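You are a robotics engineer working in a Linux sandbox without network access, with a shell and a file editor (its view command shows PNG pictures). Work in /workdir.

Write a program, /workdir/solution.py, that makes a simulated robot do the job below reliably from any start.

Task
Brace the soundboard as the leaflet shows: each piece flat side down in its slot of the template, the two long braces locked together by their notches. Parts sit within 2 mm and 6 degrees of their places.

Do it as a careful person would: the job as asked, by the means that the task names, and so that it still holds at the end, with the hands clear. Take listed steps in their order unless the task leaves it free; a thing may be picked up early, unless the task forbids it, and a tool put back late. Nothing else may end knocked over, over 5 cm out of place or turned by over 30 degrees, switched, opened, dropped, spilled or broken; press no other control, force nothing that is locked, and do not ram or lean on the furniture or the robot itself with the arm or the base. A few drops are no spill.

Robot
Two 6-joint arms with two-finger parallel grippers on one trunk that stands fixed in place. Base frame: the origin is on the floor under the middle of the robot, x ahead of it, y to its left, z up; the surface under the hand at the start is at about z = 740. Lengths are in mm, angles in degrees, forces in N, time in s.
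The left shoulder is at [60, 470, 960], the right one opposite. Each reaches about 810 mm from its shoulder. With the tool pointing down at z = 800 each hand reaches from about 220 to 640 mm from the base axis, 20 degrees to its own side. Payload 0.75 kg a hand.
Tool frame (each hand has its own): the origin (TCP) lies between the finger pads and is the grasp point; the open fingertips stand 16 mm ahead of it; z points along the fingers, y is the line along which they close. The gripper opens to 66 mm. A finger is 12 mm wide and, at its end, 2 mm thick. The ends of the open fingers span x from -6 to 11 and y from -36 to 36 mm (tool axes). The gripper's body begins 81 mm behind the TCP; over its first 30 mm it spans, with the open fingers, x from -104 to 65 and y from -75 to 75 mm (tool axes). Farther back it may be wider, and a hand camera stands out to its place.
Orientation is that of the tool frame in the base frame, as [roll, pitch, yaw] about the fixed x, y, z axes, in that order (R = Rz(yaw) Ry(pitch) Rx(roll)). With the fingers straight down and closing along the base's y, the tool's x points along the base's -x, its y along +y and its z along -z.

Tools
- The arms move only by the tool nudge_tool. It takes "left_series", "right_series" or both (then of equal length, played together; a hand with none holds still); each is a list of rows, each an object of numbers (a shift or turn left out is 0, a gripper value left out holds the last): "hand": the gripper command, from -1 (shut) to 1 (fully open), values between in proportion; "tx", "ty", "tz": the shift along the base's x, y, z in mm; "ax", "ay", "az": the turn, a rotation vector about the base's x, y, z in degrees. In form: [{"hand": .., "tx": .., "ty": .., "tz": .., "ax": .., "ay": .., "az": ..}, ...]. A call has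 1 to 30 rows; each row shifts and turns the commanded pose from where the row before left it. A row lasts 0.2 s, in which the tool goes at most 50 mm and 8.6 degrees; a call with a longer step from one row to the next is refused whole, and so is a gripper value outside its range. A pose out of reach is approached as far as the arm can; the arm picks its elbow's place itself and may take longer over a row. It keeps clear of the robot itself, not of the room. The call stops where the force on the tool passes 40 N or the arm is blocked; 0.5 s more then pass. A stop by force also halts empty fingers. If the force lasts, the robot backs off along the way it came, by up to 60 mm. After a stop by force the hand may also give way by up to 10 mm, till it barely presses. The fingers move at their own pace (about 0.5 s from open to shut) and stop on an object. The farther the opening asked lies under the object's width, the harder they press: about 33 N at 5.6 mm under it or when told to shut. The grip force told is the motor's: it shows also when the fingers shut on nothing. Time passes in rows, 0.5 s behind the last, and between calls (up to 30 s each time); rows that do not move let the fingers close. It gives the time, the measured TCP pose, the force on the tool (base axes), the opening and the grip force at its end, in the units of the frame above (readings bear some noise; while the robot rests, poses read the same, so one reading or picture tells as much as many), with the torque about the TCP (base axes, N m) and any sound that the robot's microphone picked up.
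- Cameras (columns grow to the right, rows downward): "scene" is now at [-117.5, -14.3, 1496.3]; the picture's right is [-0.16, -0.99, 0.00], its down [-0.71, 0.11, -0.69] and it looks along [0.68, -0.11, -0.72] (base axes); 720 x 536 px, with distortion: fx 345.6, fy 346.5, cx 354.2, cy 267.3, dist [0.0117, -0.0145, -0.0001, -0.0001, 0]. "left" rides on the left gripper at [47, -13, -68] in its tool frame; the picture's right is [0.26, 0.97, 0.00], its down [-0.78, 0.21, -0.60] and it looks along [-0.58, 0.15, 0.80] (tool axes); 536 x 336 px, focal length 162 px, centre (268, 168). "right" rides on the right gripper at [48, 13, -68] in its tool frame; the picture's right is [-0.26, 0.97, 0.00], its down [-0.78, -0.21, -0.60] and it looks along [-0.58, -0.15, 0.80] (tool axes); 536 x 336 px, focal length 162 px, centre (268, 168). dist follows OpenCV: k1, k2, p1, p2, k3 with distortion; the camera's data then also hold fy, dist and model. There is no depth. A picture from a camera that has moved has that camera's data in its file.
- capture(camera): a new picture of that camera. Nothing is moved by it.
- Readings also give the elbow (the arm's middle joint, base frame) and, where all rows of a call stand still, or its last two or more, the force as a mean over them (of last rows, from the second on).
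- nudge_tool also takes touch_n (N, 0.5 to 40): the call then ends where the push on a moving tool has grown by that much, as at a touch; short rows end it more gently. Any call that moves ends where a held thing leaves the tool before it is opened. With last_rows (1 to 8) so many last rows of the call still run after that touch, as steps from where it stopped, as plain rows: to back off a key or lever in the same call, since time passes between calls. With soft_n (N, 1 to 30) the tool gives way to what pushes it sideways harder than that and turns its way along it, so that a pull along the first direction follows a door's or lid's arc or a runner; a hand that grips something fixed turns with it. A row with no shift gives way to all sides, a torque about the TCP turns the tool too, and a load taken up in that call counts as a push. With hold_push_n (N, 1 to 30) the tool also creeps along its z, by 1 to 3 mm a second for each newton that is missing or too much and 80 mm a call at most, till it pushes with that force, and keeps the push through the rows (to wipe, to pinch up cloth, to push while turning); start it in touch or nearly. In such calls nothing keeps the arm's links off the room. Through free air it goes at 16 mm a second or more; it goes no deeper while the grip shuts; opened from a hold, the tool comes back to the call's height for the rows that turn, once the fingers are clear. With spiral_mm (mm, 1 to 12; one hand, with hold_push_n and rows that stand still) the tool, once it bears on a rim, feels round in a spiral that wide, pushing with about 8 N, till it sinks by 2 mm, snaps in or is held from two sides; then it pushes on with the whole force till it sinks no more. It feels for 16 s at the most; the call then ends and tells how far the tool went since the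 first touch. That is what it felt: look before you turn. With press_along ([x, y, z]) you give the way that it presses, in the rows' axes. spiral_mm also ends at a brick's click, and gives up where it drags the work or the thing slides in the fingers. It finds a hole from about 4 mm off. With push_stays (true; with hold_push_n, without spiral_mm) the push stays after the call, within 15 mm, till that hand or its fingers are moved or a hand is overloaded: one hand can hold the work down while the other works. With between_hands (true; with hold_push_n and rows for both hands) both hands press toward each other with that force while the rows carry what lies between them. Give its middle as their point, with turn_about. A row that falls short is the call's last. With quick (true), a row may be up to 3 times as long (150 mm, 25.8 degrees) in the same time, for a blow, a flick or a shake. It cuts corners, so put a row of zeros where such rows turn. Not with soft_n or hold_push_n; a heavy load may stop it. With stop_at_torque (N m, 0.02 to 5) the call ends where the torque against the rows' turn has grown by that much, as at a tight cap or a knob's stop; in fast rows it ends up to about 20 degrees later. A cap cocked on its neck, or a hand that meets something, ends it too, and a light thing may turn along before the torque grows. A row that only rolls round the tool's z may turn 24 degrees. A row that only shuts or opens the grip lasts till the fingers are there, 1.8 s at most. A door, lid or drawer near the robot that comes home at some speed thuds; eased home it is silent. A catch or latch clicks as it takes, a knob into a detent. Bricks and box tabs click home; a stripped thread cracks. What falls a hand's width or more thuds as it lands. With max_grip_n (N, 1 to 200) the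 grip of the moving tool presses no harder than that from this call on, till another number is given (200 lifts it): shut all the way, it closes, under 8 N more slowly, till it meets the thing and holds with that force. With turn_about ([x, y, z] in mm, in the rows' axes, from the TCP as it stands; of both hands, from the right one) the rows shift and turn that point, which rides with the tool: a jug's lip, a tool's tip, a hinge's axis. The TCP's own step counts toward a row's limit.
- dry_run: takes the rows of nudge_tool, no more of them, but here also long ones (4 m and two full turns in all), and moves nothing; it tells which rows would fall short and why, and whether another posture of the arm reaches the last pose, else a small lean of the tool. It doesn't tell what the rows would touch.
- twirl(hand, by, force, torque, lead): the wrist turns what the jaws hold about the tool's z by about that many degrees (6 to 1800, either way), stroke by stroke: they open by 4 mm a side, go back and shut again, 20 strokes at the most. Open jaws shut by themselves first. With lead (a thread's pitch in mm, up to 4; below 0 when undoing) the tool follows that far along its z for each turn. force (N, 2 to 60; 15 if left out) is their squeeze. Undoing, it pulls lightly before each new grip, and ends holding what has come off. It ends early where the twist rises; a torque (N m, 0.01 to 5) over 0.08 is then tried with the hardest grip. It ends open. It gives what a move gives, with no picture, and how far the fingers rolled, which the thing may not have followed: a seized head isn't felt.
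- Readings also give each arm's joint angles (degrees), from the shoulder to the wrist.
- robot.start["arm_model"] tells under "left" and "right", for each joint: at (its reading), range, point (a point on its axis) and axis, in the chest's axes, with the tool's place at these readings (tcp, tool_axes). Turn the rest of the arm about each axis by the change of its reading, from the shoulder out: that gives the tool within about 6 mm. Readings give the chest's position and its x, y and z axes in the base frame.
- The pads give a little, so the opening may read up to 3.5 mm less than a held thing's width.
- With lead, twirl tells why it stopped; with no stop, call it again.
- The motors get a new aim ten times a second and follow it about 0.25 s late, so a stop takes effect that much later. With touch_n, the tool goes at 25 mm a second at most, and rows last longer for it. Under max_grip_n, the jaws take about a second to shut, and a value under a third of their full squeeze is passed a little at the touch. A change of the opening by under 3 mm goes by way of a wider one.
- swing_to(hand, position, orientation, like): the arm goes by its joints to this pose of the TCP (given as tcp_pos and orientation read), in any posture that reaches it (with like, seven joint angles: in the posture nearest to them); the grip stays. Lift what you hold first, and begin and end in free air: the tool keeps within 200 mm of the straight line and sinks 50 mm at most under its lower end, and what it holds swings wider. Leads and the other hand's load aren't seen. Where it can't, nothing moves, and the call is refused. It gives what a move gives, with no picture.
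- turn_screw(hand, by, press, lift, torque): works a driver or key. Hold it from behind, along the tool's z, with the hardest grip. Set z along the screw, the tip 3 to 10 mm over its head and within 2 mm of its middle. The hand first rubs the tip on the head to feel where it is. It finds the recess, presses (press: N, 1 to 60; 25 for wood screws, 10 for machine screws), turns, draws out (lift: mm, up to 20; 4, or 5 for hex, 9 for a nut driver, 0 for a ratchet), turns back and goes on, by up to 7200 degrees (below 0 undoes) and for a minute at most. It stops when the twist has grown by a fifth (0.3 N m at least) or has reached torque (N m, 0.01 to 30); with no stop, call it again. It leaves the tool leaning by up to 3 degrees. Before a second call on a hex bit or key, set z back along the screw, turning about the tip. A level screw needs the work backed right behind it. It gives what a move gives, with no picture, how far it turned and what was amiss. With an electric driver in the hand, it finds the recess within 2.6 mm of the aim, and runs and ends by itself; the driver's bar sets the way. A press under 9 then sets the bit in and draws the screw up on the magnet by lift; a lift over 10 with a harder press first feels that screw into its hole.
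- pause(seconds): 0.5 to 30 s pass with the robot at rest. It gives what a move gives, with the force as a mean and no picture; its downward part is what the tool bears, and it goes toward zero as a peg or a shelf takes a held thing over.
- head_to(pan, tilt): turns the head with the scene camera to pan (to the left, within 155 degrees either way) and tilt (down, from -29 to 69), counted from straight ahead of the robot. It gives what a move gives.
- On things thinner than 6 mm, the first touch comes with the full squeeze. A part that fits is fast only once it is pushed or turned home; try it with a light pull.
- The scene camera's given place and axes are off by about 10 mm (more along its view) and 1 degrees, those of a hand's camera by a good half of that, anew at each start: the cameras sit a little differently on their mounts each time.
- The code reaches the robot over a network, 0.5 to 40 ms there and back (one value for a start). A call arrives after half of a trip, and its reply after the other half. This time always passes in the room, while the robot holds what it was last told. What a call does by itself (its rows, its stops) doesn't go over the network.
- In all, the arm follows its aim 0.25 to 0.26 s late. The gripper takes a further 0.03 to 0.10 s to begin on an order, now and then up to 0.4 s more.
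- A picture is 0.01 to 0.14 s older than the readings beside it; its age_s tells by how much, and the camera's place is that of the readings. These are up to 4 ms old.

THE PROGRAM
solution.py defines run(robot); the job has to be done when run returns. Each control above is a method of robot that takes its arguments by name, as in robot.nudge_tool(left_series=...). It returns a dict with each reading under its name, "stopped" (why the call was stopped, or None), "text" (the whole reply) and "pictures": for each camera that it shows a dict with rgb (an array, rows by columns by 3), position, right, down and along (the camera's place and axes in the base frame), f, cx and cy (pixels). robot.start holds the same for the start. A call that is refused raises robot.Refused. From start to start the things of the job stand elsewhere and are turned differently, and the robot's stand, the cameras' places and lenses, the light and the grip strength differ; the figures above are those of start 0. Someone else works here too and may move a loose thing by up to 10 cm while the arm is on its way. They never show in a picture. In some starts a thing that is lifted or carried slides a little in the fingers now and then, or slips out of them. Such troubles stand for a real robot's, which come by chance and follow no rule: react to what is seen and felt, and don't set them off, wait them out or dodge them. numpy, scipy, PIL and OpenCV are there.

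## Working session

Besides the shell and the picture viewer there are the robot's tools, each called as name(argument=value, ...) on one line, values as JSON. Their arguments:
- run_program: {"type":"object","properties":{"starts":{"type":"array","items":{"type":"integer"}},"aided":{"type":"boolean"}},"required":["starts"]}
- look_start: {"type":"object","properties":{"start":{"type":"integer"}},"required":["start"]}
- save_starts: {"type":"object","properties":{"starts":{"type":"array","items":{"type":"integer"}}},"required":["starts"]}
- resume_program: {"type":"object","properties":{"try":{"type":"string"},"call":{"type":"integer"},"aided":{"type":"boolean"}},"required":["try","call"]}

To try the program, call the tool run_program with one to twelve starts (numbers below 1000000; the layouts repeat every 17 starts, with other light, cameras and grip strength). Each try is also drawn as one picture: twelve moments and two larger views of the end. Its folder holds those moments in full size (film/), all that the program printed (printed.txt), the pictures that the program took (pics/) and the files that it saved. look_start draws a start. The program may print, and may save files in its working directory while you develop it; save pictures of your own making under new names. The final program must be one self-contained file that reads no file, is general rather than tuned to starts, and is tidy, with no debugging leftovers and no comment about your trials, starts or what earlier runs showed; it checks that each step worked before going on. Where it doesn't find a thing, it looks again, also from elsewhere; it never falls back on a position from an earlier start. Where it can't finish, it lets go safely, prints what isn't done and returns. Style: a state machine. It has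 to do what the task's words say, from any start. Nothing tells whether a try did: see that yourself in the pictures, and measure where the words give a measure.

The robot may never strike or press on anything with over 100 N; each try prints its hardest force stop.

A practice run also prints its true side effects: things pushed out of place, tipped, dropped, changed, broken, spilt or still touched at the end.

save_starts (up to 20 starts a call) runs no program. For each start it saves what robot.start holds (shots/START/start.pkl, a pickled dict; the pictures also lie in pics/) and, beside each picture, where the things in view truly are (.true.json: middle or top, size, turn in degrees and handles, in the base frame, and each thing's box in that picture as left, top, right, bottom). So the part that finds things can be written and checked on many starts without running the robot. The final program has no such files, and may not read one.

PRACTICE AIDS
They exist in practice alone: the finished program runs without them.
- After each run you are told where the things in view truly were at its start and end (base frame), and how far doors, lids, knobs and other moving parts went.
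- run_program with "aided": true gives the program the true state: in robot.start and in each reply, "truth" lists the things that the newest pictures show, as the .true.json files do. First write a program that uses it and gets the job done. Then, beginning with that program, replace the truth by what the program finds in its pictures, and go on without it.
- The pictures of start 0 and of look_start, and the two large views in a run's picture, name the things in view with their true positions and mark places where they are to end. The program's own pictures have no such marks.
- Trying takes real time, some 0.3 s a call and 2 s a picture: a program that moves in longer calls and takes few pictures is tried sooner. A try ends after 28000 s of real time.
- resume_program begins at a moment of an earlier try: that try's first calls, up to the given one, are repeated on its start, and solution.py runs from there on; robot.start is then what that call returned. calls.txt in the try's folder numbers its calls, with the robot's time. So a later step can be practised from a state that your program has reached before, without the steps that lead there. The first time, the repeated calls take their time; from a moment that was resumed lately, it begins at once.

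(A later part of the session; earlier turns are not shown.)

```bash
cd /workdir; cat src/j_plan.py src/e_solid.py
```

```text
# ----------------------------------------------------------------------------
# Choosing a hand and a grip. What one grip can't carry to its slot is set down
# on the way, where either hand can take it again.
# ----------------------------------------------------------------------------

TAKING_GAP, NARROW_GAP, LEAVING_GAP = 13.0, 8.0, 5.0
DIP, THIN_DIP = 3.0, 12.0
RELAY_COST = 3.0
PITCHES = (-24, -12, 0, 10, 20, 28, 35, 41, 46, 50)
# Where the arm can't reach with a small piece upright, it lets it go leaning, and the piece falls back by itself
LAST_LEANS = (0, 13.5, 17, 20, 23, 26, 29, 32)

# The tool's pose in the piece's frame before the fingers close, their opening, and their lean against the piece
Approach = namedtuple("Approach", "tool opening lean")
# The slot is None for a stop on the way; the goal is the piece's pose there, and it is let go with that lean
Move = namedtuple("Move", "grip approach slot goal lean")
# A spot on a piece's top, and the tool's pose with its shut fingertips there, both in the piece's frame
Touch = namedtuple("Touch", "spot tool")


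class Grip:
    """How a hand holds a piece, by its sides or by its ends: the tool's pose in the piece's frame.
    A low grip reaches down to the piece's foot; only a thin piece can be put in its slot from one."""

    def __init__(self, arm, shape, along, heading, pitch, low=False):
        self.arm, self.shape, self.along, self.heading, self.pitch = arm, shape, along, heading, pitch
        self.by_ends, self.low, self.last_lean = heading % 180 > 0, low or shape.thin, 0
        self.span, self.inserts = shape.length if self.by_ends else shape.width, not low
        self.may_skew = shape.small and not self.by_ends and (low or pitch < 30)
        self.tip = np.array([along, 3 * np.sin(heading * DEG), (1.2 if self.low else 5.5) + 5 * abs(np.sin(pitch * DEG))])
        self.pose = tool_pose(self.tip, heading, pitch)
        handy = 0.5 * shape.length if shape.thin or low else 0.2 * shape.length - 3.5
        self.cost = ((pitch - 8) / 28) ** 2 + (along / handy) ** 2 + low + self.by_ends

    def leans(self, roll):
        """The leans against a piece with this roll that the fingers may come with."""
        if self.shape.thin and abs(roll) > 25:
            return -0.45 * roll, -0.6 * roll
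        return (0,) if self.low else (0, -10, 10, -18, 18, -25, 25, -31, 31)

    def approach(self, skew, lean, gap):
        """A piece may be taken askew: the closing fingers bring it into line."""
        deeper = shift(z=-self.shape.thin * self.span / 2 * abs(np.tan(lean * DEG)))
        tool = deeper @ shift(*self.tip) @ turn("z", skew) @ turn("x", lean) @ shift(*-self.tip) @ self.pose
        return Approach(tool, round((self.span + 17 * abs(np.sin(skew * DEG))) / np.cos(skew * DEG) + gap), lean)


class EdgeGrip(Grip):
    """A thin piece that leans steeply is held by its faces at the upper edge, and later left to fall flat."""

    def __init__(self, arm, shape, along, heading, pitch, side):
        super().__init__(arm, shape, along, heading, pitch, True)
        self.span, self.last_lean = shape.height, 55 * side
        self.tip = np.array([along, side * (shape.width / 2 - 7), shape.height / 2])
        self.pose = shift(*self.tip) @ turn("x", -90 * side) @ tool_pose((0, 0, 0), heading, pitch)

    def leans(self, roll):
        return np.sign(roll) * np.array([0, 10, 18])


class TurningGrip(Grip):
    """A fallen piece is held by its ends, with the fingers pointing toward its flat side, to be turned upright."""

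    def __init__(self, arm, shape, heading, pitch):
        super().__init__(arm, shape, 0, heading, pitch, True)
        self.tip[1], self.inserts, self.cost = 2 - shape.width / 2, True, 0
        self.pose = tool_pose(self.tip, heading, pitch)


def grips_for(arm, shape, roll):
    if shape.fallen:
        return ([Grip(arm, shape, *way, True) for way in product((-4, 4), (0, 180), PITCHES)]
                + [TurningGrip(arm, shape, 180 + 90 * sign, sign * pitch) for sign in (1, -1) for pitch in (28, 32, 36, 41)])
    alongs = ((-40, -20, 0) if shape.notch else (-8, 0, 8) if shape.small
              else (-30, -20, -10, 0, 10, 20, 30) if shape.thin else (-24, -12, 0, 12, 24))
    grips = [Grip(arm, shape, *way) for way in product(alongs, (0, 180), PITCHES)]
    if shape.small:
        grips += [Grip(arm, shape, *way, True) for way in product((-16, -8, 0, 8, 16), (0, 180), PITCHES[5:])]
        grips += [Grip(arm, shape, 0, *way, True) for way in product((90, 270), PITCHES[4:])]
    if shape.thin and abs(roll) > 36:
        grips += [EdgeGrip(arm, shape, *way, np.sign(roll)) for way in product(alongs, (0, 180), PITCHES[:6])]
    return grips


def roll_of(pose):
    return np.arcsin(pose[2, 1]) / DEG


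def low_corner(shape, lean, pitch):
    return np.array([np.sign(pitch) * shape.length / 2, -np.sign(lean) * shape.width / 2, 0])


def tipped(shape, lean=0.0, pitch=0.0):
    """A piece tipped onto the edge or the corner that the two turns bring down."""
    corner = low_corner(shape, lean, pitch)
    return shift(*corner) @ turn("x", lean) @ turn("y", pitch) @ shift(*-corner)


def misfit(shape, pose, goal):
    """How far a piece's lower corners are off their places along and across, their heights, lowest first, and its roll."""
    corners, local = shape.corners[::2], inverse(goal) @ pose
    miss = apply(local, corners) - corners
    return *abs(miss[:, :2]).max(0), np.sort(miss[:, 2]), abs(roll_of(local))


def dips(shape, tool, last_lean):
    """The leans and pitches that bring one corner of a held piece down first."""
    lean = 8.0 if shape.notch == "down" else np.arctan((2.0 if shape.thin else 1.3) / (shape.width - 1.6)) / DEG
    leans = [np.sign(last_lean) * max(lean, abs(last_lean))] if last_lean else [lean, -lean]
    if shape.thin:
        levers = [(end, shape.length / 2 - end * apply(tool, FINGERTIP)[0]) for end in (1, -1)]
        pitches = [end * np.arcsin(THIN_DIP / lever) / DEG for end, lever in levers if lever > 0.33 * shape.length]
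    else:
        pitches = [0] if shape.notch == "down" else np.array([DIP, -DIP]) / shape.length / DEG
    return [(lean, pitch) for lean in leans for pitch in pitches]


class Planner:
    """Finds the cheapest next move of a piece toward a slot; shunned are grips that have failed."""

    def __init__(self, rig, piece, slot, shunned=()):
        self.rig, self.piece, self.slot = rig, piece, None if piece.shape.fallen else slot
        self.shape = shape = piece.shape
        self.relief = rig.relief(piece)
        self.grips = [grip for arm in rig.arms for grip in grips_for(arm, shape, roll_of(piece.pose))]
        for grip, failed in product(self.grips, shunned):
            if failed.arm is grip.arm and abs(failed.along - grip.along) < 11:
                grip.cost += 1 + (failed.pitch == grip.pitch)
        self.goals = [rig.template.slot(slot) @ turn("z", yaw) for yaw in ((0,) if shape.notch else (0, 180))]
        self.ends = {grip: (self.standing_up if shape.fallen else self.inserting)(grip) if grip.inserts else (np.inf, None, 0)
                     for grip in self.grips}

    def awkwardness(self, arm, tool, opening, slack=0.5):
        """The cost of a pose of the tool; the fingertips may be planned into what is known by the slack."""
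        room, relief = arm.solve(tool)[1], self.relief
        if room < 1:
            return np.inf
        fingers, wider = (apply(tool, finger_points(opening + more)) for more in (0, 6))
        over_body = relief.over(relief.near, apply(tool, body_points(arm.side))).min()
        if relief.over(relief.known, fingers).min() < -slack or over_body < 5:
            return np.inf
        crowded = (relief.over(relief.likely, fingers) < -0.5).sum() + 0.5 * (relief.over(relief.likely, wider) < -0.5).sum()
        return 6 / room + 8 / over_body + (0.08 if self.shape.thin else 0.02) * crowded

    def taking(self, grip, pose, square=False):
        """The least cost of taking the piece at a pose, and the approach for it."""
        shape, roll = self.shape, roll_of(pose)
        slotted = FLOOR_Z - 1.5 < pose[2, 3] < FLOOR_Z + SLOT_DEPTH - 0.5 or abs(roll) > 8
        skews = (0, -15, 15, -30, 30, -45, 45) if grip.may_skew and not (square or slotted) else (0,)
        leans = (0,) if square else grip.leans(roll)
        best = np.inf, None
        for cost, skew, lean, gap in sorted(((abs(skew) / 25 + abs(lean) / 10) ** 2 + extra, skew, lean, gap) for skew in skews
                                            for lean in leans for gap, extra in ((TAKING_GAP, 0), (NARROW_GAP, 2))):
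            if cost < best[0]:
                approach = grip.approach(skew, lean, gap)
                slack = (shape.height - 2.2 if shape.thin else 0.5 + 0.1 * abs(roll)) + 0.15 * abs(lean)
                cost += self.awkwardness(grip.arm, pose @ approach.tool, approach.opening, slack)
                best = min(best, (cost, approach), key=first)
        return best

    def inserting(self, grip):
        """The least cost of putting the piece in its slot, the goal, and the lean that it takes."""
        shape, best = self.shape, (np.inf, None, 0)
        for lean in np.outer(LAST_LEANS, (1, -1)).flat if shape.small else (0,):
            for goal in self.goals:
                for way in dips(shape, grip.pose, 0) if shape.thin else [(lean, 0)]:
                    cost = (max(abs(lean) - 9, 0) / 6) ** 2 + (way[1] / 20) ** 2
                    if cost < best[0]:
                        cost += self.awkwardness(grip.arm, goal @ tipped(shape, *way) @ grip.pose, grip.span + LEAVING_GAP)
                        best = min(best, (cost, goal, lean), key=first)
        return best

    def standing_up(self, grip):
        """The least cost of tipping a fallen piece up onto its flat side, its pose before that, and the lean."""
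        goals = [place @ inverse(self.shape.standing_at) for place in self.resting_places]
        return min([(np.inf, None, 0)] + [
            (((90 - lean) / 20) ** 2 + self.awkwardness(grip.arm, goal @ tipped(self.shape, lean) @ grip.pose, grip.span + LEAVING_GAP),
             goal, lean) for goal in goals for lean in (68, 76)], key=first)

    @cached_property
    def resting_places(self):
        """Poses on the bench before the board, or on the template, where the piece would lie flat."""
        shape, ground, places = self.shape, self.rig.ground, []
        for x, y, yaw in product(range(-200, 121, 40), (-190, -120, -90, -60), range(0, shape.yaws, 45)):
            pose = self.rig.template.pose @ flat_pose(x, y, 0, yaw)
            cells = ground.cells(apply(pose, shape.bulk * (1 + 5 / shape.high)))
            heights = self.relief.likely[cells] - SLOT_DEPTH * ground.slots[cells]
            top = heights.max()
            if (top in (BENCH_Z, FLOOR_Z + SLOT_DEPTH) and ground.bench[cells].all()
                    and (heights == top).mean() > (0.75 if shape.thin else 0.99)):
                places.append(raised(pose, top - FLOOR_Z))
        return places

    def stops(self, takes):
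        """The moves to a resting place with one of these (cost, grip, approach), and their costs as far as the slot."""
        onward = [grip for grip in self.grips if self.ends[grip][0] < np.inf]
        for place in self.resting_places:
            rest = min((grip.cost + self.ends[grip][0] + self.taking(grip, place, True)[0] for grip in onward), default=np.inf)
            for (cost, grip, approach), yaw in product(takes if rest < np.inf else [], range(0, 360, self.shape.yaws)):
                goal = place @ turn("z", yaw)
                tool = goal @ tipped(self.shape, grip.last_lean) @ grip.pose
                cost += RELAY_COST + rest + self.awkwardness(grip.arm, tool, grip.span + LEAVING_GAP)
                yield cost, Move(grip, approach, None, goal, grip.last_lean)

    def takes(self):
        """The ways to take the piece where it is: cost, grip and approach."""
        ways = [(grip, *self.taking(grip, self.piece.pose)) for grip in self.grips]
        return [(cost + grip.cost, grip, approach) for grip, cost, approach in ways if cost < np.inf]

    def best(self):
        """The cost and the move, or None for it."""
        takes, moves = self.takes(), [(np.inf, None)]
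        moves += [(cost + self.ends[grip][0], Move(grip, approach, self.slot, *self.ends[grip][1:]))
                  for cost, grip, approach in takes if not (self.shape.thin and approach.lean)]
        if min(map(first, moves)) > RELAY_COST + min(map(first, takes), default=np.inf):
            moves += self.stops(takes)
        return min(moves, key=first)

    def touching(self):
        """For a piece that is nearly in its slot: its goal, a hand and a touch to press it home with; else None."""
        shape, pose, ways = self.shape, self.piece.pose, [(np.inf, None)]
        goal = min(self.goals, key=lambda goal: misfit(shape, pose, goal)[0])
        along, across, heights, roll = misfit(shape, pose, goal)
        if shape.fallen or along > 6 or across > 4.5 or heights[0] > (1.5 if shape.thin else 4) or roll > 29:
            return None
        x = 0.2 * shape.length * np.clip(pose[2, 0] * shape.length / 2, -1, 1)
        if shape.notch:
            x = NOTCH_AT if shape.notch == "down" else x * (abs(x - NOTCH_AT) > 14)
        spot = np.array([x, 0, shape.top(x)])
        for arm in self.rig.arms:
            bearing = np.arctan2(*(apply(pose, spot) - shoulder(arm.side))[1::-1]) / DEG
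            for pitch in (10, 18, 26, 34, 42):
                tool = tool_pose(apply(pose, spot), bearing, pitch) @ shift(-TIP_HALF_WIDTH)
                cost = (pitch / 20) ** 2 + self.awkwardness(arm, tool, 0)
                ways.append((cost, (goal, arm, Touch(spot, inverse(pose) @ tool))))
        return min(ways, key=first)[1]

    def aside(self, move=None):
        """The move that sets the piece down, from the grip of the move that is under way if there is one; or None."""
        takes = [(0, move.grip, move.approach)] if move else self.takes()
        return min([(np.inf, None), *self.stops(takes)], key=first)[1]

    def steadying(self, arm, stations):
        """A grip near an end of the piece, and the approach, clear of the other hand at these poses; or None."""
        other, ways = self.rig.other(arm).solid(stations), [(np.inf, None)]
        for way in product((-135, -120, -105, 105, 120, 135), (0, 180), range(-32, 44, 3)):
            grip = Grip(arm, self.shape, *way, True)
            approach = grip.approach(0, 0, TAKING_GAP)
            tool = self.piece.pose @ approach.tool
            cost = grip.cost + self.awkwardness(arm, tool, approach.opening, SLOT_DEPTH)
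            if cost < np.inf:
                apart = other.query(np.vstack([apply(raised(tool, height), arm.points()) for height in (0, 30)]))[0].min()
                if apart > HANDS_APART - 4:
                    ways.append((cost + 80 / apart + 20 / self.shape.top(grip.along), (grip, approach)))
        return min(ways, key=first)[1]


# ----------------------------------------------------------------------------
# The shape of a hand and its arm, in convex parts
# ----------------------------------------------------------------------------

MOUNT = {"left": twist([47.7, -12.6, -68, -31.13, -23.97, 72.44]),
         "right": twist([47.5, 12.6, -67, -25.67, -33.37, 100.8])}
FINGERTIP = np.array([3.0, 0.0, 17.1])
PAD_GAP, TIP_HALF_WIDTH = 0.33, 4.9
# Cuts through a finger: z, least x, greatest x, thickness
FINGER_END = ((17.1, -1.95, 7.9, 1.9), (2.1, -4.4, 11.2, 7.6))
FINGER = (FINGER_END[0], (-34, -12, 17.5, 27), (-45, -18, 27, 29), (-81, -22, 24, 24))


def box(low, high):
    return np.array([[x, y, z] for x in (low[0], high[0]) for y in (low[1], high[1]) for z in (low[2], high[2])], float)


def finger_part(cuts, opening, sign):
    return np.array([[x, sign * (opening / 2 + PAD_GAP + y), z]
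                     for z, x0, x1, thickness in cuts for x in (x0, x1) for y in (0, thickness)])


def finger_parts(opening):
    return [finger_part(cuts, opening, sign) for cuts in zip(FINGER, FINGER[1:]) for sign in (1, -1)]


def body_parts(side):
    """The fingers' rail, the bracket across it, the wrist and the camera."""
    return [box((-34, -77, -115), (34, 77, -81)), box((-106, -27, -150), (34, 27, -81)),
            box((-45, -45, -230), (45, 45, -135)), apply(MOUNT[side], box((-21, -21, -25), (21, 21, 0)))]


def arm_parts(side, q):
    _, elbow, wrist, _ = links(side, q)
    return [apply(elbow, box((-45, -40, -45), (FOREARM + 20, 40, 45))),
            apply(elbow @ turn("y", 90 - q[2]), box((-ELBOW_OFFSET - 40, -55, -UPPER_ARM), (0, 55, 20)))]


def filled(corners, counts):
    """A lattice of points through a part with eight corners."""
    points = corners.reshape(2, 2, 2, 3)
    for axis, count in enumerate(counts):
        points = np.linspace(points.take(0, axis), points.take(1, axis), count, axis=axis)
    return points.reshape(-1, 3)


@lru_cache(maxsize=200)
def finger_points(opening):
    return np.vstack([filled(finger_part(FINGER_END, opening, sign), (6, 5, 2)) for sign in (1, -1)]
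                     + [filled(part, (6, 4, 3)) for part in finger_parts(opening)[:4]])


@lru_cache(maxsize=2)
def body_points(side):
    return np.vstack([filled(*part) for part in zip(body_parts(side), ((6, 13, 2), (12, 5, 2), (4, 4, 3), (3, 7, 2)))])


def shadow(view, parts):
    """The pixels that these parts, given in the base frame, may cover."""
    mask = np.zeros(view.hidden.shape, np.uint8)
    for corners in parts:
        local = apply(inverse(view.pose), filled(corners, (6, 6, 6)))
        local = local[local[:, 2] > 3]
        if len(local) > 2:
            cv2.fillConvexPoly(mask, cv2.convexHull(np.int32(view.lens(local) * 8 - 4)), 1, shift=3)
    return cv2.dilate(mask, np.ones((5, 5))).astype(np.float32)


def fingertip_edges(view, opening, reach):
    """Points of the fingertips' outline, where a view posed in the tool's frame shows them, and the normals."""
    found = []
    for sign in (1, -1):
        corners = finger_part(FINGER_END, opening, sign)
        pixels = view.project(corners)
        hull = ConvexHull(pixels).vertices
        for a, b in zip(hull, np.roll(hull, -1)):
            length = norm(pixels[b] - pixels[a])
            if min(a, b) > 3 or a ^ b not in (1, 2, 4) or length < 5:
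                continue
            points = corners[a] + np.linspace(0.2, 0.8, int(length / 2))[:, None] * (corners[b] - corners[a])
            normal = (pixels[b] - pixels[a])[::-1] * [1, -1] / length
            places = np.arange(-reach - 1, reach + 1.01, 0.25)
            green = sample(view.rgb[..., 1], view.project(points)[:, None] + places[:, None] * normal)
            place, height = strongest_step(green[:, 4:] - green[:, :-4], places[2:-2], reach)
            found += [(p, view.project(p) + d * normal, normal) for p, d in zip(points[height > 8], place[height > 8])]
    return [np.array(column) for column in zip(*found)] if len(found) > 15 else None


def behind_box(low, high, eye, points):
    """Whether a box lies between the eye and each point, all in the box's frame."""
    rays = points - eye
    cuts = (np.array([low, high])[:, None] - eye) / np.where(abs(rays) < 1e-9, 1e-9, rays)
    return np.maximum(cuts.min(0).max(1), 0) < np.minimum(cuts.max(0).min(1), 1)
```

```bash
cd /workdir; cat src/g_arm.py src/i_rig.py
```

```text
# ----------------------------------------------------------------------------
# An arm. Its readings are off by a shift of its base, a turn of each joint and
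# a slip of the camera's mount; these are learnt from views of the template.
# ----------------------------------------------------------------------------

ERROR_SIZE = np.r_[10, 10, 4, [3] * 6, [4] * 3, [0.6] * 3]
MODEL_SPREAD = spread_of(0.6, 0.6, 0.6, 0.17, 0.17, 0.17)
# A joint gives to a torque (N m a degree), and its friction (degrees) grows with the weight on it
STIFFNESS = np.array([1.4, 3.5, 3.5, 0.8, 1.2, 0.2])
FRICTION = np.array([0.28, 0.15, 0.28, 0.12, 0.13, 0.3])
ROW_SHIFT, ROW_TURN, MOST_ROWS = 45.0, 8.0, 30
SLIDING_FORCES = (1.5, 2.5, 3.5, 4.5, 6, 7.5, 9, 11)
FULLY_OPEN = 66.0
DOWN, NO_FORCE = np.array([0, 0, -1.0]), np.zeros(3)


class Trouble(Exception):
    """A step didn't work."""


class Arm:
    def __init__(self, rig, side):
        self.rig, self.side = rig, side
        self.error, self.doubt = np.zeros(15), np.diag(ERROR_SIZE ** 2)
        self.sightings, self.fingertips = [], None
        self.correction = np.eye(4)
        self.load = self.hold = self.span = None
        self.trims, self.ways = np.zeros((2, 6)), np.zeros(6)
        self.pushing, self.contact = None, FINGERTIP
        self.command = self.read_pose

    def reading(self, name):
        return self.rig.reading[f"{self.side}_{name}"]

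    @property
    def opening(self):
        return self.reading("opening")

    @property
    def read_pose(self):
        rotation = Rotation.from_euler("xyz", self.reading("orientation"), degrees=True).as_matrix()
        return frame(rotation, self.reading("tcp_pos"))

    @property
    def q(self):
        rounded, exact = np.delete(self.reading("joint angles"), 2), joints_for(self.side, self.read_pose)
        return exact if exact is not None and abs(exact - rounded).max() < 1 else rounded

    def tool_at(self, q, error=None):
        error = self.error if error is None else error
        return shift(*error[:3]) @ forward(self.side, q + error[3:9])

    def mount(self, error=None):
        return MOUNT[self.side] @ twist((self.error if error is None else error)[9:])

    def camera_at(self, q, error=None):
        return self.tool_at(q, error) @ self.mount(error)

    @property
    def pose(self):
        """Where the tool truly is."""
        return self.correction @ self.tool_at(self.q)

    def solve(self, pose):
        """The readings with which the tool truly stands at this pose, and the room that this leaves the joints."""
        q = joints_for(self.side, shift(*-self.error[:3]) @ inverse(self.correction) @ pose)
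        if q is None:
            return None, -np.inf
        q = q - self.error[3:9]
        return q, min(2 * (JOINT_MAX[1] - q[1]), 0.5 * (JOINT_MAX[5] - 8 - abs(q[5])), 100 - abs(q[0]),
                      q[2] - 20, 160 - q[2], 75 - abs(q[3]), q[4] - 10, 122 - q[4])

    def joints(self, pose, margin=0.0):
        q, room = self.solve(pose)
        return q if room > margin else None

    def lifted(self, q, height):
        """The readings with the tool that much higher; a stretched arm draws in for it."""
        pose = forward(self.side, q)
        wrist = pose[:3, 3] - HAND * pose[:3, 2] - shoulder(self.side)
        reach = max(norm(wrist), 585.0)
        inward = min(1.0, np.sqrt(max(reach ** 2 - (wrist[2] + height) ** 2, 0)) / norm(wrist[:2])) - 1
        return joints_for(self.side, shift(*inward * wrist[:2], height) @ pose)

    def camera_spread(self):
        q = self.q
        camera = self.camera_at(q)
        slope = jacobian(lambda error: offset(camera, self.camera_at(q, error)), self.error)[1]
        return 2 * (slope @ self.doubt @ slope.T + MODEL_SPREAD)

    def learn(self, view):
        """Take a view that the template has located into the model of the arm's errors."""
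        if (np.sqrt(np.diag(view.spread)) < [0.7, 0.7, 0.7, 0.2, 0.2, 0.2]).all():
            weights = np.linalg.cholesky(np.linalg.inv(view.spread + MODEL_SPREAD)).T
            apart = [sighting for sighting in self.sightings if abs(sighting[0] - view.q).max() > 4]
            self.sightings = apart + [(view.q, view.pose, weights)]
            self.refit()

    def refit(self):
        def misses(error):
            parts = [weights @ offset(seen, self.camera_at(q, error)) for q, seen, weights in self.sightings]
            if self.fingertips:
                view, points, pixels, normals = self.fingertips
                parts.append(((view.project(points, self.mount(error)) - pixels) * normals).sum(1) / 0.6)
            return np.concatenate(parts)

        prior = np.diag(ERROR_SIZE ** -2.0)
        for rounds in range(3 if len(self.sightings) < 8 else 1):
            value, slope = jacobian(misses, self.error)
            weight = 1 / (1 + (value / 3) ** 2) if rounds or len(self.sightings) >= 8 else np.ones(len(value))
            self.doubt = np.linalg.inv((slope.T * weight) @ slope + prior)
            self.error = self.error - self.doubt @ (slope.T @ (weight * value) + prior @ self.error)

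    def find_fingertips(self, views):
        """Learn the camera's mount from the fingertips, which stand still while the background changes."""
        view = copy.copy(views[0])
        view.rgb = np.percentile([each.rgb for each in views], 80, axis=0).astype(np.float32)
        for reach in (8, 5, 3, 2):
            view.pose = self.mount()
            edges = fingertip_edges(view, self.opening, reach)
            if edges:
                self.fingertips = (view, *edges)
                self.refit()

    def adopt(self, view):
        """Trust this view of the arm's own camera over the model, while the arm stays near."""
        self.correction = view.pose @ inverse(self.camera_at(view.q))

    def parts(self):
        pose = self.pose
        return ([apply(pose, part) for part in finger_parts(self.opening) + body_parts(self.side)]
                + [part + self.error[:3] for part in arm_parts(self.side, self.q + self.error[3:9])])

    def grips(self):
        return abs(self.opening - self.span + 1.2) < 2.8

    def points(self):
        """Points all over the hand and its load, in the tool's frame."""
        points = np.vstack([finger_points(self.opening), body_points(self.side)])
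        return np.vstack([points, apply(self.hold, self.load.shape.bulk)]) if self.load else points

    def solid(self, stations=()):
        """Points to keep away from: all over the arm and the hand, also at the poses that it is about to take."""
        limbs = [filled(part, (12, 4, 4)) for part in self.parts()[-2:]]
        return cKDTree(np.vstack([apply(pose, self.points()) for pose in (self.pose, *stations)] + limbs))

    # Moving

    def lead(self, q, ways):
        """How far the joints' aims must lie from these readings, to reach them going these ways."""
        top, elbow, wrist, tool = (link[:3, 3] for link in links(self.side, q))
        out, weight = turn("z", SIDE[self.side] * q[0])[:3, 0], 0.8 * wrist + 0.2 * tool
        sag = np.array([0, (weight - top) @ out / 392, (weight - elbow) @ out / 520, 0, (tool - wrist) @ out / 700, 0])
        return ways * (FRICTION + 0.55 * abs(sag)) - sag + (self.trims * [ways < 0, ways > 0]).sum(0)

    def loaded(self, q, force):
        """How far the joints' aims must lead for the point of contact to push with this force."""
        slope = jacobian(lambda angles: apply(forward(self.side, angles), self.contact), q)[1]
        return slope.T @ force / 1000 / DEG / STIFFNESS

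    def aimed(self, aim):
        return forward(self.side, np.clip(aim, JOINT_MIN + [0, 0, 10, 0, 0, 0.5], JOINT_MAX - 0.2))

    def swing(self, q):
        """Go by the joints to these readings; this also fixes the commanded pose anew."""
        self.ways, self.pushing = np.sign(q - self.q) * (abs(q - self.q) > 0.03), None
        aim = q + self.lead(q, self.ways)
        command = self.aimed(aim)
        stopped = self.rig.call("swing_to", hand=self.side, position=command[:3, 3].tolist(),
                                orientation=Rotation.from_matrix(command[:3, :3]).as_euler("xyz", True).tolist(),
                                like=np.insert(aim, 2, 0).tolist())
        self.command = self.read_pose if stopped else command
        if stopped:
            raise Trouble(f"the {self.side} arm {stopped}")

    def play(self, commands):
        """Command these poses row by row."""
        rows, last = [], self.command
        for command in commands:
            step = difference(last, command)
            count = int(np.ceil(max(norm(step[:3]) / ROW_SHIFT, norm(step[3:]) / ROW_TURN, 1)))
            rows += [dict(zip(("tx", "ty", "tz", "ax", "ay", "az"), map(float, step / count)))] * count
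            last = command
        for done in range(0, len(rows), MOST_ROWS):
            stopped = self.rig.call("nudge_tool", **{f"{self.side}_series": rows[done:done + MOST_ROWS]})
            if stopped:
                self.swing(self.q)
                raise Trouble(f"the {self.side} arm {stopped}")
        self.command = last

    def follow(self, path, forces=None):
        """Go on from the first of these readings; with forces, the shoulder bears down unless the path clearly rises."""
        commands = []
        for i in range(1, len(path)):
            ahead = path[min(i + 2, len(path) - 1)] - path[max(i - 2, 0)]
            self.ways = np.where(abs(ahead) > 0.03, np.sign(ahead), self.ways)
            if forces and ahead[1] > -0.6:
                self.ways[1] = 1
            push = self.loaded(path[i], forces[i]) if forces else 0
            commands.append(self.aimed(path[i] + self.lead(path[i], self.ways) + push))
        self.play(commands + commands[-1:])

    def move(self, path):
        self.ways, self.pushing, self.contact = np.zeros(6), None, FINGERTIP
        self.follow([self.q, *path])
        if abs(path[-1] - self.q).max() > 2:
            self.swing(path[-1])

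    def line(self, pose, pace):
        """Joint readings along the straight way to a pose, pace mm to a row."""
        start = self.pose
        step = difference(start, pose)
        count = int(np.ceil(max(norm(step[:3]), 3 * norm(step[3:])) / pace)) + 1
        path = [self.joints(moved(start, step * part), -6) for part in eased(count)]
        if any(q is None for q in path):
            raise Trouble(f"the {self.side} arm can't reach there")
        return path

    def glide(self, pose, pace=8.0, within=None, tries=5):
        """Go straight to a pose; with within, correct till the fingertips are that near."""
        path = self.line(pose, pace)
        self.move(path)
        for _ in range(tries if within else 0):
            miss = difference(self.pose @ shift(*FINGERTIP), pose @ shift(*FINGERTIP))
            if norm(miss[:3]) < within and norm(miss[3:]) < 0.5 * within:
                break
            self.swing(path[-1])
            self.trims = np.clip(self.trims + 0.3 * (path[-1] - self.q) * [self.ways < 0, self.ways > 0], -0.25, 0.25)

    def rise(self, height):
        self.move([self.lifted(self.q, height * part) for part in eased(int(height / 3.5) + 1)])

    def press(self, stations):
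        """Go through stations of (pose, force, rows) in touch with the work, pushing with those forces."""
        pose, force = self.pushing or (self.pose, NO_FORCE)
        path, forces = [self.joints(pose, -20)], [force]
        self.ways = self.ways * bool(self.pushing)
        for next_pose, next_force, rows in stations:
            for part in np.arange(1, rows + 1) / rows:
                path.append(self.joints(moved(pose, part * difference(pose, next_pose)), -6))
                forces.append(force + part * (next_force - force))
            pose, force = next_pose, np.asarray(next_force, float)
        if any(q is None for q in path):
            raise Trouble(f"the {self.side} arm can't reach there")
        self.follow(path, forces)
        self.pushing = pose, force

    def slid(self, tool, step):
        """The pose with the fingertips a step aside. The wrist, which has the least friction, takes them in or out."""
        wrist = apply(tool, (0, 0, -HAND))
        out, lever = unit((wrist - shoulder(self.side)) * [1, 1, 0]), apply(tool, FINGERTIP) - wrist
        outward = (step @ out) * out
        rise = -(outward @ lever) / lever[2]
        swivel = twist(np.r_[wrist, np.cross(lever, outward - rise * DOWN) / (lever @ lever) / DEG]) @ shift(*-wrist)
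        return shift(*step - outward + max(rise, 0) * DOWN) @ swivel @ tool

    def slide(self, tool, step, way, force, done=lambda: False):
        """Push on one way, harder and harder, till the point of contact is a step from its place at a pose or meets a
        wall about there. Gives the force that keeps it there."""
        for more in SLIDING_FORCES:
            self.press([(self.slid(tool, step), force + more * way, 3 if more > 2 else 5)])
            if (step - self.astray(tool)) @ way < 0.2 * more - 0.3 or done():
                break
        debug("slid %.1f" % more, self.rig, self, getattr(self, "goal", tool) if self.load else tool)
        return force + np.clip(more - 3.5, 0, 4) * way

    def ease(self, force=DOWN):
        """Stop pushing, but for a light force; friction keeps the joints where they are."""
        self.ways, self.pushing = np.zeros(6), None
        self.follow([self.q] * 2, [force] * 2)

    def astray(self, tool):
        """How far the point of contact is from its place at this pose."""
        return apply(self.pose, self.contact) - apply(tool, self.contact)

    def set_fingers(self, opening):
        row = {"hand": float(np.clip(2 * opening / FULLY_OPEN - 1, -1, 1))}
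        self.rig.call("nudge_tool", **{f"{self.side}_series": [row, {"tx": 0}, {"tx": 0}]})


def eased(count):
    """The shares of a way after each of so many rows, slow at both ends."""
    time = np.arange(1, count + 1) / count
    return time - 0.8 * np.sin(2 * np.pi * time) / (2 * np.pi)


def tool_pose(tip, heading, pitch=0.0, lean=0.0):
    """The tool with its fingertips at tip. Its camera looks toward heading, where pitch turns the fingers too;
    lean turns them to the left of that."""
    return flat_pose(*tip, heading) @ turn("x", lean) @ turn("y", -pitch) @ POINTING_DOWN @ shift(*-FINGERTIP)


# ----------------------------------------------------------------------------
# The robot as a whole: looking, and finding a way through the air
# ----------------------------------------------------------------------------

TRAVEL_GAP = 20.0
HANDS_APART = 28.0
PARKED = {side: tool_pose((270, -455 * sign, 1030), 0) for side, sign in SIDE.items()}
DRAWING_IN = np.array([0, -0.9, 1, 0, -0.1, 0])
# Stations over the template, as seen from a shoulder: bearing, radius, height, heading, pitch, lean
OVERVIEWS = ((-9, 500, 830, 0, 10, 0), (9, 500, 830, 0, 10, 0), (0, 600, 830, 0, 20, 0))
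LESSONS = ((0, 560, 900, 0, 10, 0), (-12, 620, 860, 0, 25, 0), (10, 540, 840, -60, 0, -10),
           (-10, 540, 840, 60, 0, 10), (0, 660, 830, 0, 35, 0), (0, 470, 900, 0, 15, 15), (0, 570, 830, 140, 0, 0))


class Rig:
    def __init__(self, robot):
        self.robot, self.reading = robot, robot.start
        self.arms = [Arm(self, side) for side in SIDE]
        self.template = self.ground = self.scene = self.first_scene = None
        self.pieces = []

    def call(self, name, **arguments):
        """Use one of the robot's controls; what it says where it stopped early."""
        try:
            self.reading = getattr(self.robot, name)(**arguments)
        except self.robot.Refused as refusal:
            raise Trouble(f"{name} was refused: {refusal}")
        return self.reading["stopped"]

    def other(self, arm):
        return self.arms[arm is self.arms[0]]

    def nearest(self, point):
        return min(self.arms, key=lambda arm: norm(point - shoulder(arm.side)))

    def standing(self, without=None):
        held = [arm.load for arm in self.arms]
        return [piece for piece in self.pieces if piece is not without and piece not in held]

    def long_brace(self, notch):
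        return next((piece for piece in self.pieces if piece.shape.notch == notch), None)

    def neighbours(self, piece):
        return [other for other in self.standing(piece) if norm((other.pose - piece.pose)[:3, 3]) < 250]

    def relief(self, without=None):
        return Relief(self.ground, self.standing(without))

    # Looking

    def look_over_bench(self):
        """A picture of the whole bench with the arms out of the way; False where the template doesn't show."""
        for arm in self.arms:
            self.park(arm)
        picture = self.robot.capture(camera="scene")["pictures"]["scene"]
        if self.template:
            scene = View("scene", picture, self.scene.pose, self.scene.spread, self.gains)
        else:
            scene = View("scene", picture, given_pose(picture), None)
            self.template = Template.search(scene)
            if not self.template:
                return False
            self.gains = self.template.gains(scene)
            scene.balance(self.gains)
            self.first_scene = scene
        scene.hidden = shadow(scene, self.arms[0].parts() + self.arms[1].parts())
        self.scene, self.ground = scene, Ground(self.template, scene, self.first_scene)
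        return True

    def blind_spots(self, camera, arm, tool, opening):
        return shadow(camera, [apply(tool, part) for part in finger_parts(opening)] + self.other(arm).parts())

    def look(self, arm):
        """A view of a hand's camera, set right by the template where that shows."""
        picture = self.robot.capture(camera=arm.side)["pictures"][arm.side]
        view = View(arm.side, picture, arm.camera_at(arm.q), arm.camera_spread())
        view.q = arm.q
        view.hidden = self.blind_spots(view, arm, arm.tool_at(arm.q), arm.opening)
        view.covered = shadow(view, [apply(piece.pose, piece.shape.corners) for piece in self.standing()]
                              + [apply(each.pose @ each.hold, each.load.shape.corners) for each in self.arms if each.load])
        self.template.filled = [piece.slot for piece in self.pieces if piece.slot]
        if self.template.locate(view, 3 if len(arm.sightings) < 4 else 1):
            arm.learn(view)
        self.ground.carve(view)
        return view

    def tour(self, arm, stations):
        """Views of the template from those stations that the arm can get to."""
        foot = shoulder(arm.side) * [1, 1, 0]
        toward = np.arctan2(*(self.template.pose[:3, 3] - foot)[1::-1]) / DEG
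        views = []
        self.park(self.other(arm))
        for bearing, radius, height, heading, pitch, lean in stations:
            tip = foot + apply(turn("z", toward + bearing), [radius, 0, height])
            path = self.route(arm, tool_pose(tip, toward + heading * SIDE[arm.side], pitch, lean), self.relief(), 30)
            if path:
                arm.move(path)
                views.append(self.look(arm))
        return views

    def calibrate(self, arm):
        views = self.tour(arm, LESSONS)
        if len(arm.sightings) < 3:
            raise Trouble(f"the {arm.side} hand's camera doesn't find the template")
        arm.find_fingertips(views)

    def view_of(self, arm, piece, spread, suits=lambda camera: True, stations=()):
        """Look at a piece from the place that tells most about it, among those that suit and leave the other hand room
        at its stations; None if there is none."""
        shape, pose, others = piece.shape, piece.pose, self.neighbours(piece)
        relief, points, other_arm, choices = self.relief(), arm.points(), self.other(arm).solid(stations), []
        middle, foot = apply(pose, shape.high * [0, 0, 0.6]), shoulder(arm.side)
        for heading in np.arctan2(*(middle - foot)[1::-1]) / DEG + np.arange(-120, 121, 24):
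            for pitch, aside in ((0, 20), (15, 25), (30, 20), (32, 28)):
                for distance in np.array([0, 40, 90, 150]) + max(100, 0.45 * shape.length):
                    tool = tool_pose((0, 0, 0), heading, pitch)
                    sight = (tool @ turn("y", -aside))[:3, 2]
                    tool = shift(*middle - distance * sight - (tool @ arm.mount())[:3, 3]) @ tool
                    camera = Camera(self.robot.start["pictures"][arm.side], tool @ arm.mount())
                    if (arm.joints(tool, 2) is not None and relief.over(relief.near, apply(tool, points)).min() > 14
                            and other_arm.query(apply(tool, points))[0].min() > HANDS_APART):
                        camera.hidden = self.blind_spots(camera, arm, tool, arm.opening)
                        if suits(camera):
                            choices.append((shape.doubt(camera, pose, spread, others), tool))
                        break
        for _, tool in sorted(choices, key=lambda choice: choice[0]):
            path = self.route(arm, tool, relief)
            if path:
                arm.move(path)
                return self.look(arm)
        return None

    # Moving

    def route(self, arm, pose, relief, least=-np.inf):
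        """Joint readings that lead up, across and down to a pose; None where there is no way."""
        arm.correction = np.eye(4)
        start, goal, points, other_arm = arm.q, arm.joints(pose, -4), arm.points(), self.other(arm).solid()
        if goal is None or relief.over(relief.near, apply(pose, points)).min() < least:
            return None

        def apart(q):
            near = np.r_[apply(arm.tool_at(q), points[::4]), filled(arm_parts(arm.side, q)[0], (8, 3, 3))]
            return min(other_arm.query(near, distance_upper_bound=HANDS_APART)[0].min(), HANDS_APART)

        ways = []
        for drawn_in in (0, 10, 22, 36):
            across = detour(start, goal, drawn_in)
            lifts = [TRAVEL_GAP - relief.over(relief.near, apply(arm.tool_at(q), points)).min() for q in across]
            lifts = ndimage.uniform_filter1d(ndimage.maximum_filter1d(np.maximum(lifts, 0), 5), 5)
            ways.append((lifts.max() + 2 * drawn_in, across, lifts))
        closest = min(apart(start) - 3, apart(goal) - 3, HANDS_APART - 4)
        for _, across, lifts in sorted(ways, key=first):
            path = ([arm.lifted(start, lifts[0] * part) for part in eased(int(lifts[0] / 9 + 1.9))]
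                    + [arm.lifted(q, lift) for q, lift in zip(across, lifts)]
                    + [arm.lifted(goal, lifts[-1] * (1 - part)) for part in eased(int(lifts[-1] / 7 + 1.9))])
            if lifts.max() < 150 and all(q is not None and apart(q) > max(closest, 8) for q in path):
                return path
        return None

    def travel(self, arm, pose):
        path = self.route(arm, pose, self.relief())
        if not path:
            raise Trouble(f"the {arm.side} arm finds no way")
        arm.move(path)

    def park(self, arm):
        """Take an arm out of the way; where it finds no way, the other goes first, or it draws in."""
        if not self.ground:
            arm.swing(arm.joints(PARKED[arm.side]))
            return
        for mover in (arm, self.other(arm), arm):
            if norm((arm.pose - PARKED[arm.side])[:3, 3]) < 50:
                return
            path = None if mover.load and mover is not arm else self.route(mover, PARKED[mover.side], self.relief())
            if path:
                mover.move(path)
        if not path:
            arm.move([arm.q + part * 15 * DRAWING_IN for part in eased(8)])
            self.travel(arm, PARKED[arm.side])


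def detour(start, goal, drawn_in):
    """Joint readings from start to goal; the arm draws in by so many degrees before it goes across."""
    corners = [start, *(q + drawn_in * min(1, max(0, 130 - q[2]) / 50) * DRAWING_IN for q in (start, goal)), goal]
    lengths = np.r_[0, np.cumsum(abs(np.diff(corners, axis=0)).max(1) + 1e-6)]
    along = np.r_[0, eased(int(lengths[-1] / 4) + 3)] * lengths[-1]
    path = np.array([np.interp(along, lengths, joint) for joint in np.transpose(corners)]).T
    return np.vstack([start, ndimage.uniform_filter1d(path, 3, axis=0)[1:-1], goal])
```

```bash
cd /workdir; cat src/h_bench.py; cat tmp/off.py; cat tmp/dbg.py; cat tmp/lg.sh tmp/c2.py tmp/only.sh tmp/build.sh
```

```text
# ----------------------------------------------------------------------------
# The bench: what stands on it, and how high
# ----------------------------------------------------------------------------

REST_HEIGHT = 14.0
TALL = 1200.0
LEAFLET_SLOPE = 1.8


class Ground:
    """A map of heights about the template. What no view shows as bare bench counts as a low thing."""

    CELL = 2.0

    def __init__(self, template, scene, first_scene):
        x, y = template.pose[:2, 3]
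        self.area = (x - 400, x + 440, y - 800, y + 800)
        self.xs, self.ys = lattice(self.area, self.CELL)
        local = apply(inverse(template.pose), self.points(0))
        self.bare = self.within(local, (-550, 550, -150, 150), 0) & (abs(local[..., 0]) > 290)
        self.bare, seen = self.shows_bench(scene)
        self.board = self.within(local, BOARD_BOX, 1)
        wide = ndimage.binary_opening(self.bare, iterations=4)
        near, left, right = self.xs[wide].min(), self.ys[wide].max(), self.ys[wide].min()
        self.bench = (self.xs > near) & (self.ys < left) & (self.ys > right)
        self.fixed = np.where(self.board, BOARD_Z, BENCH_Z)
        self.fixed[self.painted(apply(template.pose, outline(90)[0]))] = FLOOR_Z + SLOT_DEPTH
        self.slots = np.any([self.painted(apply(template.slot(name), np.array(
            [[-1, -1, 0], [1, -1, 0], [1, 1, 0], [-1, 1, 0]]) * [length / 2, width / 2, 0]))
            for name, (*_, length, width) in SLOTS.items()], 0)
        self.slots |= np.hypot(local[..., 0] - SOUND_HOLE[0], local[..., 1]) < SOUND_HOLE[1] + 2
        self.floor = self.fixed - SLOT_DEPTH * self.slots
        pixels = scene.project(self.points(self.fixed))
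        change = np.log(blurred(scene.raw, 0.8) + 20) - np.log(blurred(first_scene.raw, 0.8) + 20)
        change = abs(sample(change - np.median(change, (0, 1)), pixels)).max(-1)
        self.changed = self.board & (change > 0.1) & scene.sees(pixels)
        things = self.bench & seen & ~self.bare & ~self.within(local, BOARD_BOX, 12)
        bulky = ndimage.binary_dilation(ndimage.binary_opening(things, np.ones((21, 21))), iterations=2) & things
        labels = ndimage.label(bulky)[0]
        self.upright = bulky & np.isin(labels, labels[-30:])
        for label in np.unique(labels[self.upright]):
            self.fixed = np.maximum(self.fixed, self.leaning(labels == label, scene.eye))
        self.fixed[self.ys < right - 25] = TALL
        self.fixed[self.ys > left + 60] = BENCH_Z + 120

    def leaning(self, hidden, eye):
        """The heights of a thing that hides these cells from the eye and leans back from its foot, as the leaflet does."""
        columns = np.flatnonzero(hidden.any(0))
        middle = columns[len(columns) // 5:len(columns) - len(columns) // 5]
        slant, foot = np.polyfit(self.ys[0, middle], self.xs[hidden.argmax(0)[middle], 0], 1)
        behind, aside = self.xs - slant * self.ys - foot, self.ys + slant * self.xs
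        nearer = behind / (self.xs - eye[0] + (eye[2] - BENCH_Z) / LEAFLET_SLOPE)
        ends = (aside - nearer * (aside - eye[1] - slant * eye[0]))[hidden & (behind < 25)]
        over = (behind > -4) & (aside > ends.min()) & (aside < ends.max())
        return np.where(over, np.minimum(BENCH_Z + 20 + LEAFLET_SLOPE * behind, TALL), BENCH_Z)

    def points(self, z):
        return np.dstack([self.xs, self.ys, 0 * self.xs + z])

    @staticmethod
    def within(points, area, margin):
        x, y = points[..., 0], points[..., 1]
        return (x > area[0] - margin) & (x < area[1] + margin) & (y > area[2] - margin) & (y < area[3] + margin)

    def shows_bench(self, view):
        """Which cells have the colour of those that are taken for bare, and which cells show at all."""
        pixels = view.project(self.points(BENCH_Z + 1))
        seen, rgb = view.sees(pixels), sample(blurred(view.raw, 0.8), pixels)
        warmth = (rgb[..., 0] + 1) / (rgb[..., 1] + 1)
        known = warmth[seen & self.bare]
        return seen & (warmth < (1.16 * np.percentile(known, 30) if len(known) > 200 else 0)), seen

    def carve(self, view):
        self.bare |= self.shows_bench(view)[0] & (np.hypot(self.xs - view.eye[0], self.ys - view.eye[1]) < 250)

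    def cells(self, points):
        cells = np.round((points[..., :2] - [self.area[0], self.area[2]]) / self.CELL).astype(int)
        return tuple(np.clip(cells[..., axis], 0, self.xs.shape[axis] - 1) for axis in (0, 1))

    def painted(self, corners):
        mask = np.zeros(self.xs.shape, np.uint8)
        cv2.fillPoly(mask, [np.int32(np.stack(self.cells(corners)[::-1], -1))], 1)
        return mask > 0

    def cluttered(self):
        return self.bench & ~self.bare & ~self.board & ~ndimage.binary_dilation(self.upright, iterations=3)

    def about(self, point, radius):
        """Places round a point, at the height of what is under it."""
        places = self.points(self.fixed[self.cells(point)])[::2, ::2].reshape(-1, 3)
        return places[np.linalg.norm(places[:, :2] - point[:2], axis=1) < radius]

    def places(self):
        """Where the middle of a loose piece may be."""
        cells = ndimage.binary_dilation(self.cluttered() | self.changed, iterations=2)
        return self.points(self.fixed)[cells & self.bench & (self.fixed < BENCH_Z + 20)]


class Relief:
    """The heights of what is known, and of what may be there, with these pieces standing about."""

    def __init__(self, ground, pieces):
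        self.ground, self.known = ground, ground.fixed.copy()
        for piece in pieces:
            points = apply(piece.pose, piece.shape.skin)
            np.maximum.at(self.known, ground.cells(points), points[:, 2])
        self.likely = np.maximum(self.known, BENCH_Z + REST_HEIGHT * ground.cluttered())
        self.near = ndimage.maximum_filter(self.likely, 11)

    def over(self, heights, points):
        """How far each point is above these heights."""
        return points[:, 2] - heights[self.ground.cells(points)]


def stances(shape):
    """How a piece may lie, the likeliest ways first: a thin one also on the rest, a small one also awry in a slot."""
    if shape.small:
        rolls = (0, -20, 20, 40) if shape.fallen else (0, -22, 22, -45, 45)
        return [shift(z=-1.0 * bool(roll)) @ turn("x", roll) for roll in rolls]
    if shape is not SHAPES["bridge plate"]:
        return [np.eye(4), shift(z=REST_HEIGHT)][:1 + shape.thin]
    return ([shift(z=z) for z in (0, 6, REST_HEIGHT)] + [shift(z=10) @ turn("y", tilt) for tilt in (-14, 14)]
            + [shift(z=abs(tilt) / 4) @ turn("x", tilt) for tilt in (-45, -22, 22, 45)])


def survey(scene, kinds, places):
    """The pieces of these kinds that show in the scene. Long ones go first, and leave their places to no other."""
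    found = []
    for kind in sorted(set(kinds), key=lambda kind: (kind == "bridge plate", -SHAPES[kind].length, kind)):
        shape, wanted = SHAPES[kind], kinds.count(kind)
        for pose, merit in candidates(shape, [scene], places, stances(shape)[:1 + shape.thin], wanted + 2) if len(places) else []:
            if wanted and merit > 0.45 and (abs(apply(inverse(pose), places)[:, :2]) < 4).all(1).any():
                found.append(Piece(kind, pose))
                places = beside(found[-1], places)
                wanted -= 1
    return found


def beside(piece, places):
    return places[(abs(apply(inverse(piece.pose), places)[:, :2]) > piece.shape.high[:2] + 7).any(1)]


def heaps(places):
    """The places in clusters of a hand's size at most, the largest first."""
    places = places[(np.round(places[:, :2] / Ground.CELL) % 2 == 0).all(1)]
    while len(places):
        tree = cKDTree(places)
        crowds = tree.query_ball_point(places, 20, return_length=True)
        if crowds.max() < 15:
            return
        middle = places[np.argmax(crowds * tree.query_ball_point(places, 80, return_length=True))]
        near = np.linalg.norm(places - middle, axis=1) < 110
        yield places[near]
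        places = places[~near]


from crop import *
from PIL import Image
def pic(f):
    d=json.load(open(f.replace('.png','.json'))); d['rgb']=np.array(Image.open(f).convert('RGB')); return d
class R: pass
def rebuild(run,n,scene=1):
    s=int(run.split('start')[1]); r=R(); r.start=pickle.load(open(f'../shots/{s%17}/start.pkl','rb')); rig=Rig(r)
    e=load(run)[n-1]; fs=sorted(glob.glob(f'../runs/{run}/pics/*_scene.png')); p=pic(fs[scene])
    v=View('scene',p,given_pose(p),None); rig.template=T=Template.search(v); v.balance(T.gains(v)); rig.scene=v; rig.first_scene=v; rig.ground=Ground(T,v,v)
    rig.pieces=[Piece(k,p) for k,p in e['others']]
    piece=Piece(e['kind'],e['expected']); rig.pieces.append(piece)
    return rig,piece,e


import pickle, time
np.set_printoptions(precision=2, suppress=True, linewidth=220)
LOG = []; CALLS = []
_print = print
def print(*a):
    with open("log.txt", "a") as f: _print(*a, file=f)
    if str(a[0]).startswith(("Not done", "All pieces", "cpu")): _print(*a)
def debug(tag, rig, arm, goal):
    print("  %-8s" % tag, offset(goal, arm.pose @ arm.hold if arm.load else arm.pose), "F", np.array(arm.reading("contact_force")), "open", arm.opening, "call", NCALL[0])
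def debug_check(piece, fit, goal, sideways, heights):
    print("  CHECK", piece.kind, "side %.1f" % sideways, heights, "blur %.2f" % piece.shape.blur(fit.spread), "share %.2f" % fit.share, len(fit.views), offset(goal, fit.pose))
NCALL = [0]
class Spy:
    def __init__(self, robot): self._r = robot
    def __getattr__(self, name):
        v = getattr(self._r, name)
        if name in ("start", "Refused"): return v
        def f(**kw):
            NCALL[0] += 1; r = v(**kw)
            if r.get("stopped"): print("STOP", NCALL[0], name, r["stopped"][:90], [(r[s + "_joint angles"], r[s + "_contact_force"]) for s in SIDE if s in r["stopped"]])
            elif "sound" in r.get("text", "").lower() or "thud" in r.get("text", ""): print("SOUND", NCALL[0], [l for l in r["text"].split("\n") if "sound" in l.lower() or "thud" in l])
            return r
        return f
_measure = measure
NPIC = [0]
def draw(fit, tag):
    ims = []
    for v in fit.views:
        k = 3; px = v.project(apply(fit.pose, fit.shape.points)); c = np.clip(np.median(px, 0), [110, 70], v.size - [110, 70]).astype(int)
        if fit.shape.length > 100: k = 1.25; im = v.raw; o = np.zeros(2)
        else: im = v.raw[c[1] - 70:c[1] + 70, c[0] - 110:c[0] + 110]; o = c - [110, 70]
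        im = cv2.resize(np.uint8(im[..., ::-1]), None, fx=k, fy=k, interpolation=cv2.INTER_CUBIC)
        for p in (px - o) * k: cv2.circle(im, (int(p[0]), int(p[1])), 0, (255, 0, 0), -1)
        im = cv2.resize(im, (660, 420)); cv2.putText(im, "%s %s %.2f" % (tag, v.name, fit.share), (3, 16), 0, .5, (0, 255, 255), 1); ims.append(im)
    NPIC[0] += 1; cv2.imwrite("fit%03d.jpg" % NPIC[0], np.hstack(ims[-4:]))
def measure(rig, piece, views, expected, spread):
    for v in views:
        if not hasattr(v, "u8"): v.u8, v.hid = np.uint8(v.raw), v.hidden > 0
    LOG.append(dict(kind=piece.kind, expected=expected, spread=spread, others=[(o.kind, o.pose) for o in rig.standing(piece)], T=rig.template.pose,
                    views=[dict(name=v.name, raw=v.u8, pose=v.pose, spread=v.spread, hidden=v.hid, located=v.located, f=v.focal[0], c=v.centre) for v in views]))
    fit = _measure(rig, piece, views, expected, spread)
    draw(fit, piece.kind)
    print("  fit%03d" % NPIC[0], piece.kind + {FALLEN: " FALLEN", HALF_FALLEN: " HALF"}.get(piece.posture, ""), offset(expected, fit.pose), "sd", np.sqrt(np.diag(fit.spread)), "hits", [len(h) for h in fit.hits], fit.shown, "share %.2f strain %.0f" % (fit.share, fit.strain), [int(v.located) for v in views])
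    return fit
_take = take
def take(rig, piece, move):
    g = move.grip
    print("TAKE", piece.kind + {FALLEN: " FALLEN", HALF_FALLEN: " HALF"}.get(piece.posture, ""), piece.pose[:3, 3].round(1), "yaw %.0f tilt %.0f" % (yaw_of(piece.pose), np.arccos(piece.pose[2, 2]) / DEG), g.arm.side, "along", g.along, "heading", g.heading, "pitch", g.pitch, "h %.1f" % g.tip[2], "open", move.approach.opening, "askew", offset(g.pose, move.approach.tool)[3:].round(), "->", move.slot or move.goal[:3, 3].round(), "lean", move.lean, "call", NCALL[0], "t", rig.reading["clock"], "cpu %.0f wall %.0f" % (time.process_time(), time.time() - T0))
    return _take(rig, piece, move)
_nc = notch_contrasts
def notch_contrasts(view, pose):
    r = _nc(view, pose); print("  notch test", np.array(r)); return r
T0 = time.time()
ONLY = None
if ONLY:
    Job.open_slots = lambda self: [n for n in ONLY if all(p.slot != n for p in self.rig.pieces)]
    _choose = Job.choose
    def choose(self):
        far = [p for p in self.rig.pieces if p.pose[0, 3] > 740 and p.kind == "finger brace"]
        if far: self.piece = far[0]; return self.examine
        return _choose(self)
    Job.choose = choose
_press_home = press_home
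def press_home(rig, piece, goal, arm, touch):
    print("PRESS", piece.kind, arm.side, touch.spot, offset(goal, piece.pose), "call", NCALL[0])
    return _press_home(rig, piece, goal, arm, touch)
def run(robot):
    try: Job(Spy(robot)).run()
    except Exception:
        import traceback; print("CRASH", traceback.format_exc()); raise
    finally: pickle.dump(LOG, open("log.pkl", "wb")); print("cpu %.0f wall %.0f" % (time.process_time(), time.time() - T0))
grep -E "^(TAKE|PRESS|Setback|STOP|SOUND|Not done|All |NOTE|CRASH)|^  (${2:-XXX})" /workdir/runs/$1/log.txt | sed -E 's/ t [0-9.]+ cpu.*//; s/ askew \[0. 0. 0.\]//; s/  +/ /g' | cut -c1-${3:-170} | uniq -c | sed -E 's/^ +1 //'
import sys,cv2,numpy as np
from mont import mont
# usage: c2.py RUN:n RUN:n ... -> stack the fit pictures
ims=[]
for a in sys.argv[1:]:
    r,n=a.split(':'); im=cv2.imread(f'../runs/{r}/fit{int(n):03d}.jpg')
    ims+= [cv2.resize(im[:,i:i+660],(440,280),interpolation=cv2.INTER_AREA) for i in range(0,im.shape[1],660)][-3:]
    while len(ims)%3: ims.append(np.zeros((280,440,3),np.uint8))
mont(ims,'v.png',cols=3)
cd /workdir; cat src/*.py tmp/dbg.py | sed "s/^ONLY = None/ONLY = $1/" > solution.py; python -c "import solution"
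cd /workdir; cat src/*.py tmp/dbg.py > solution.py; python -c "import solution"
```

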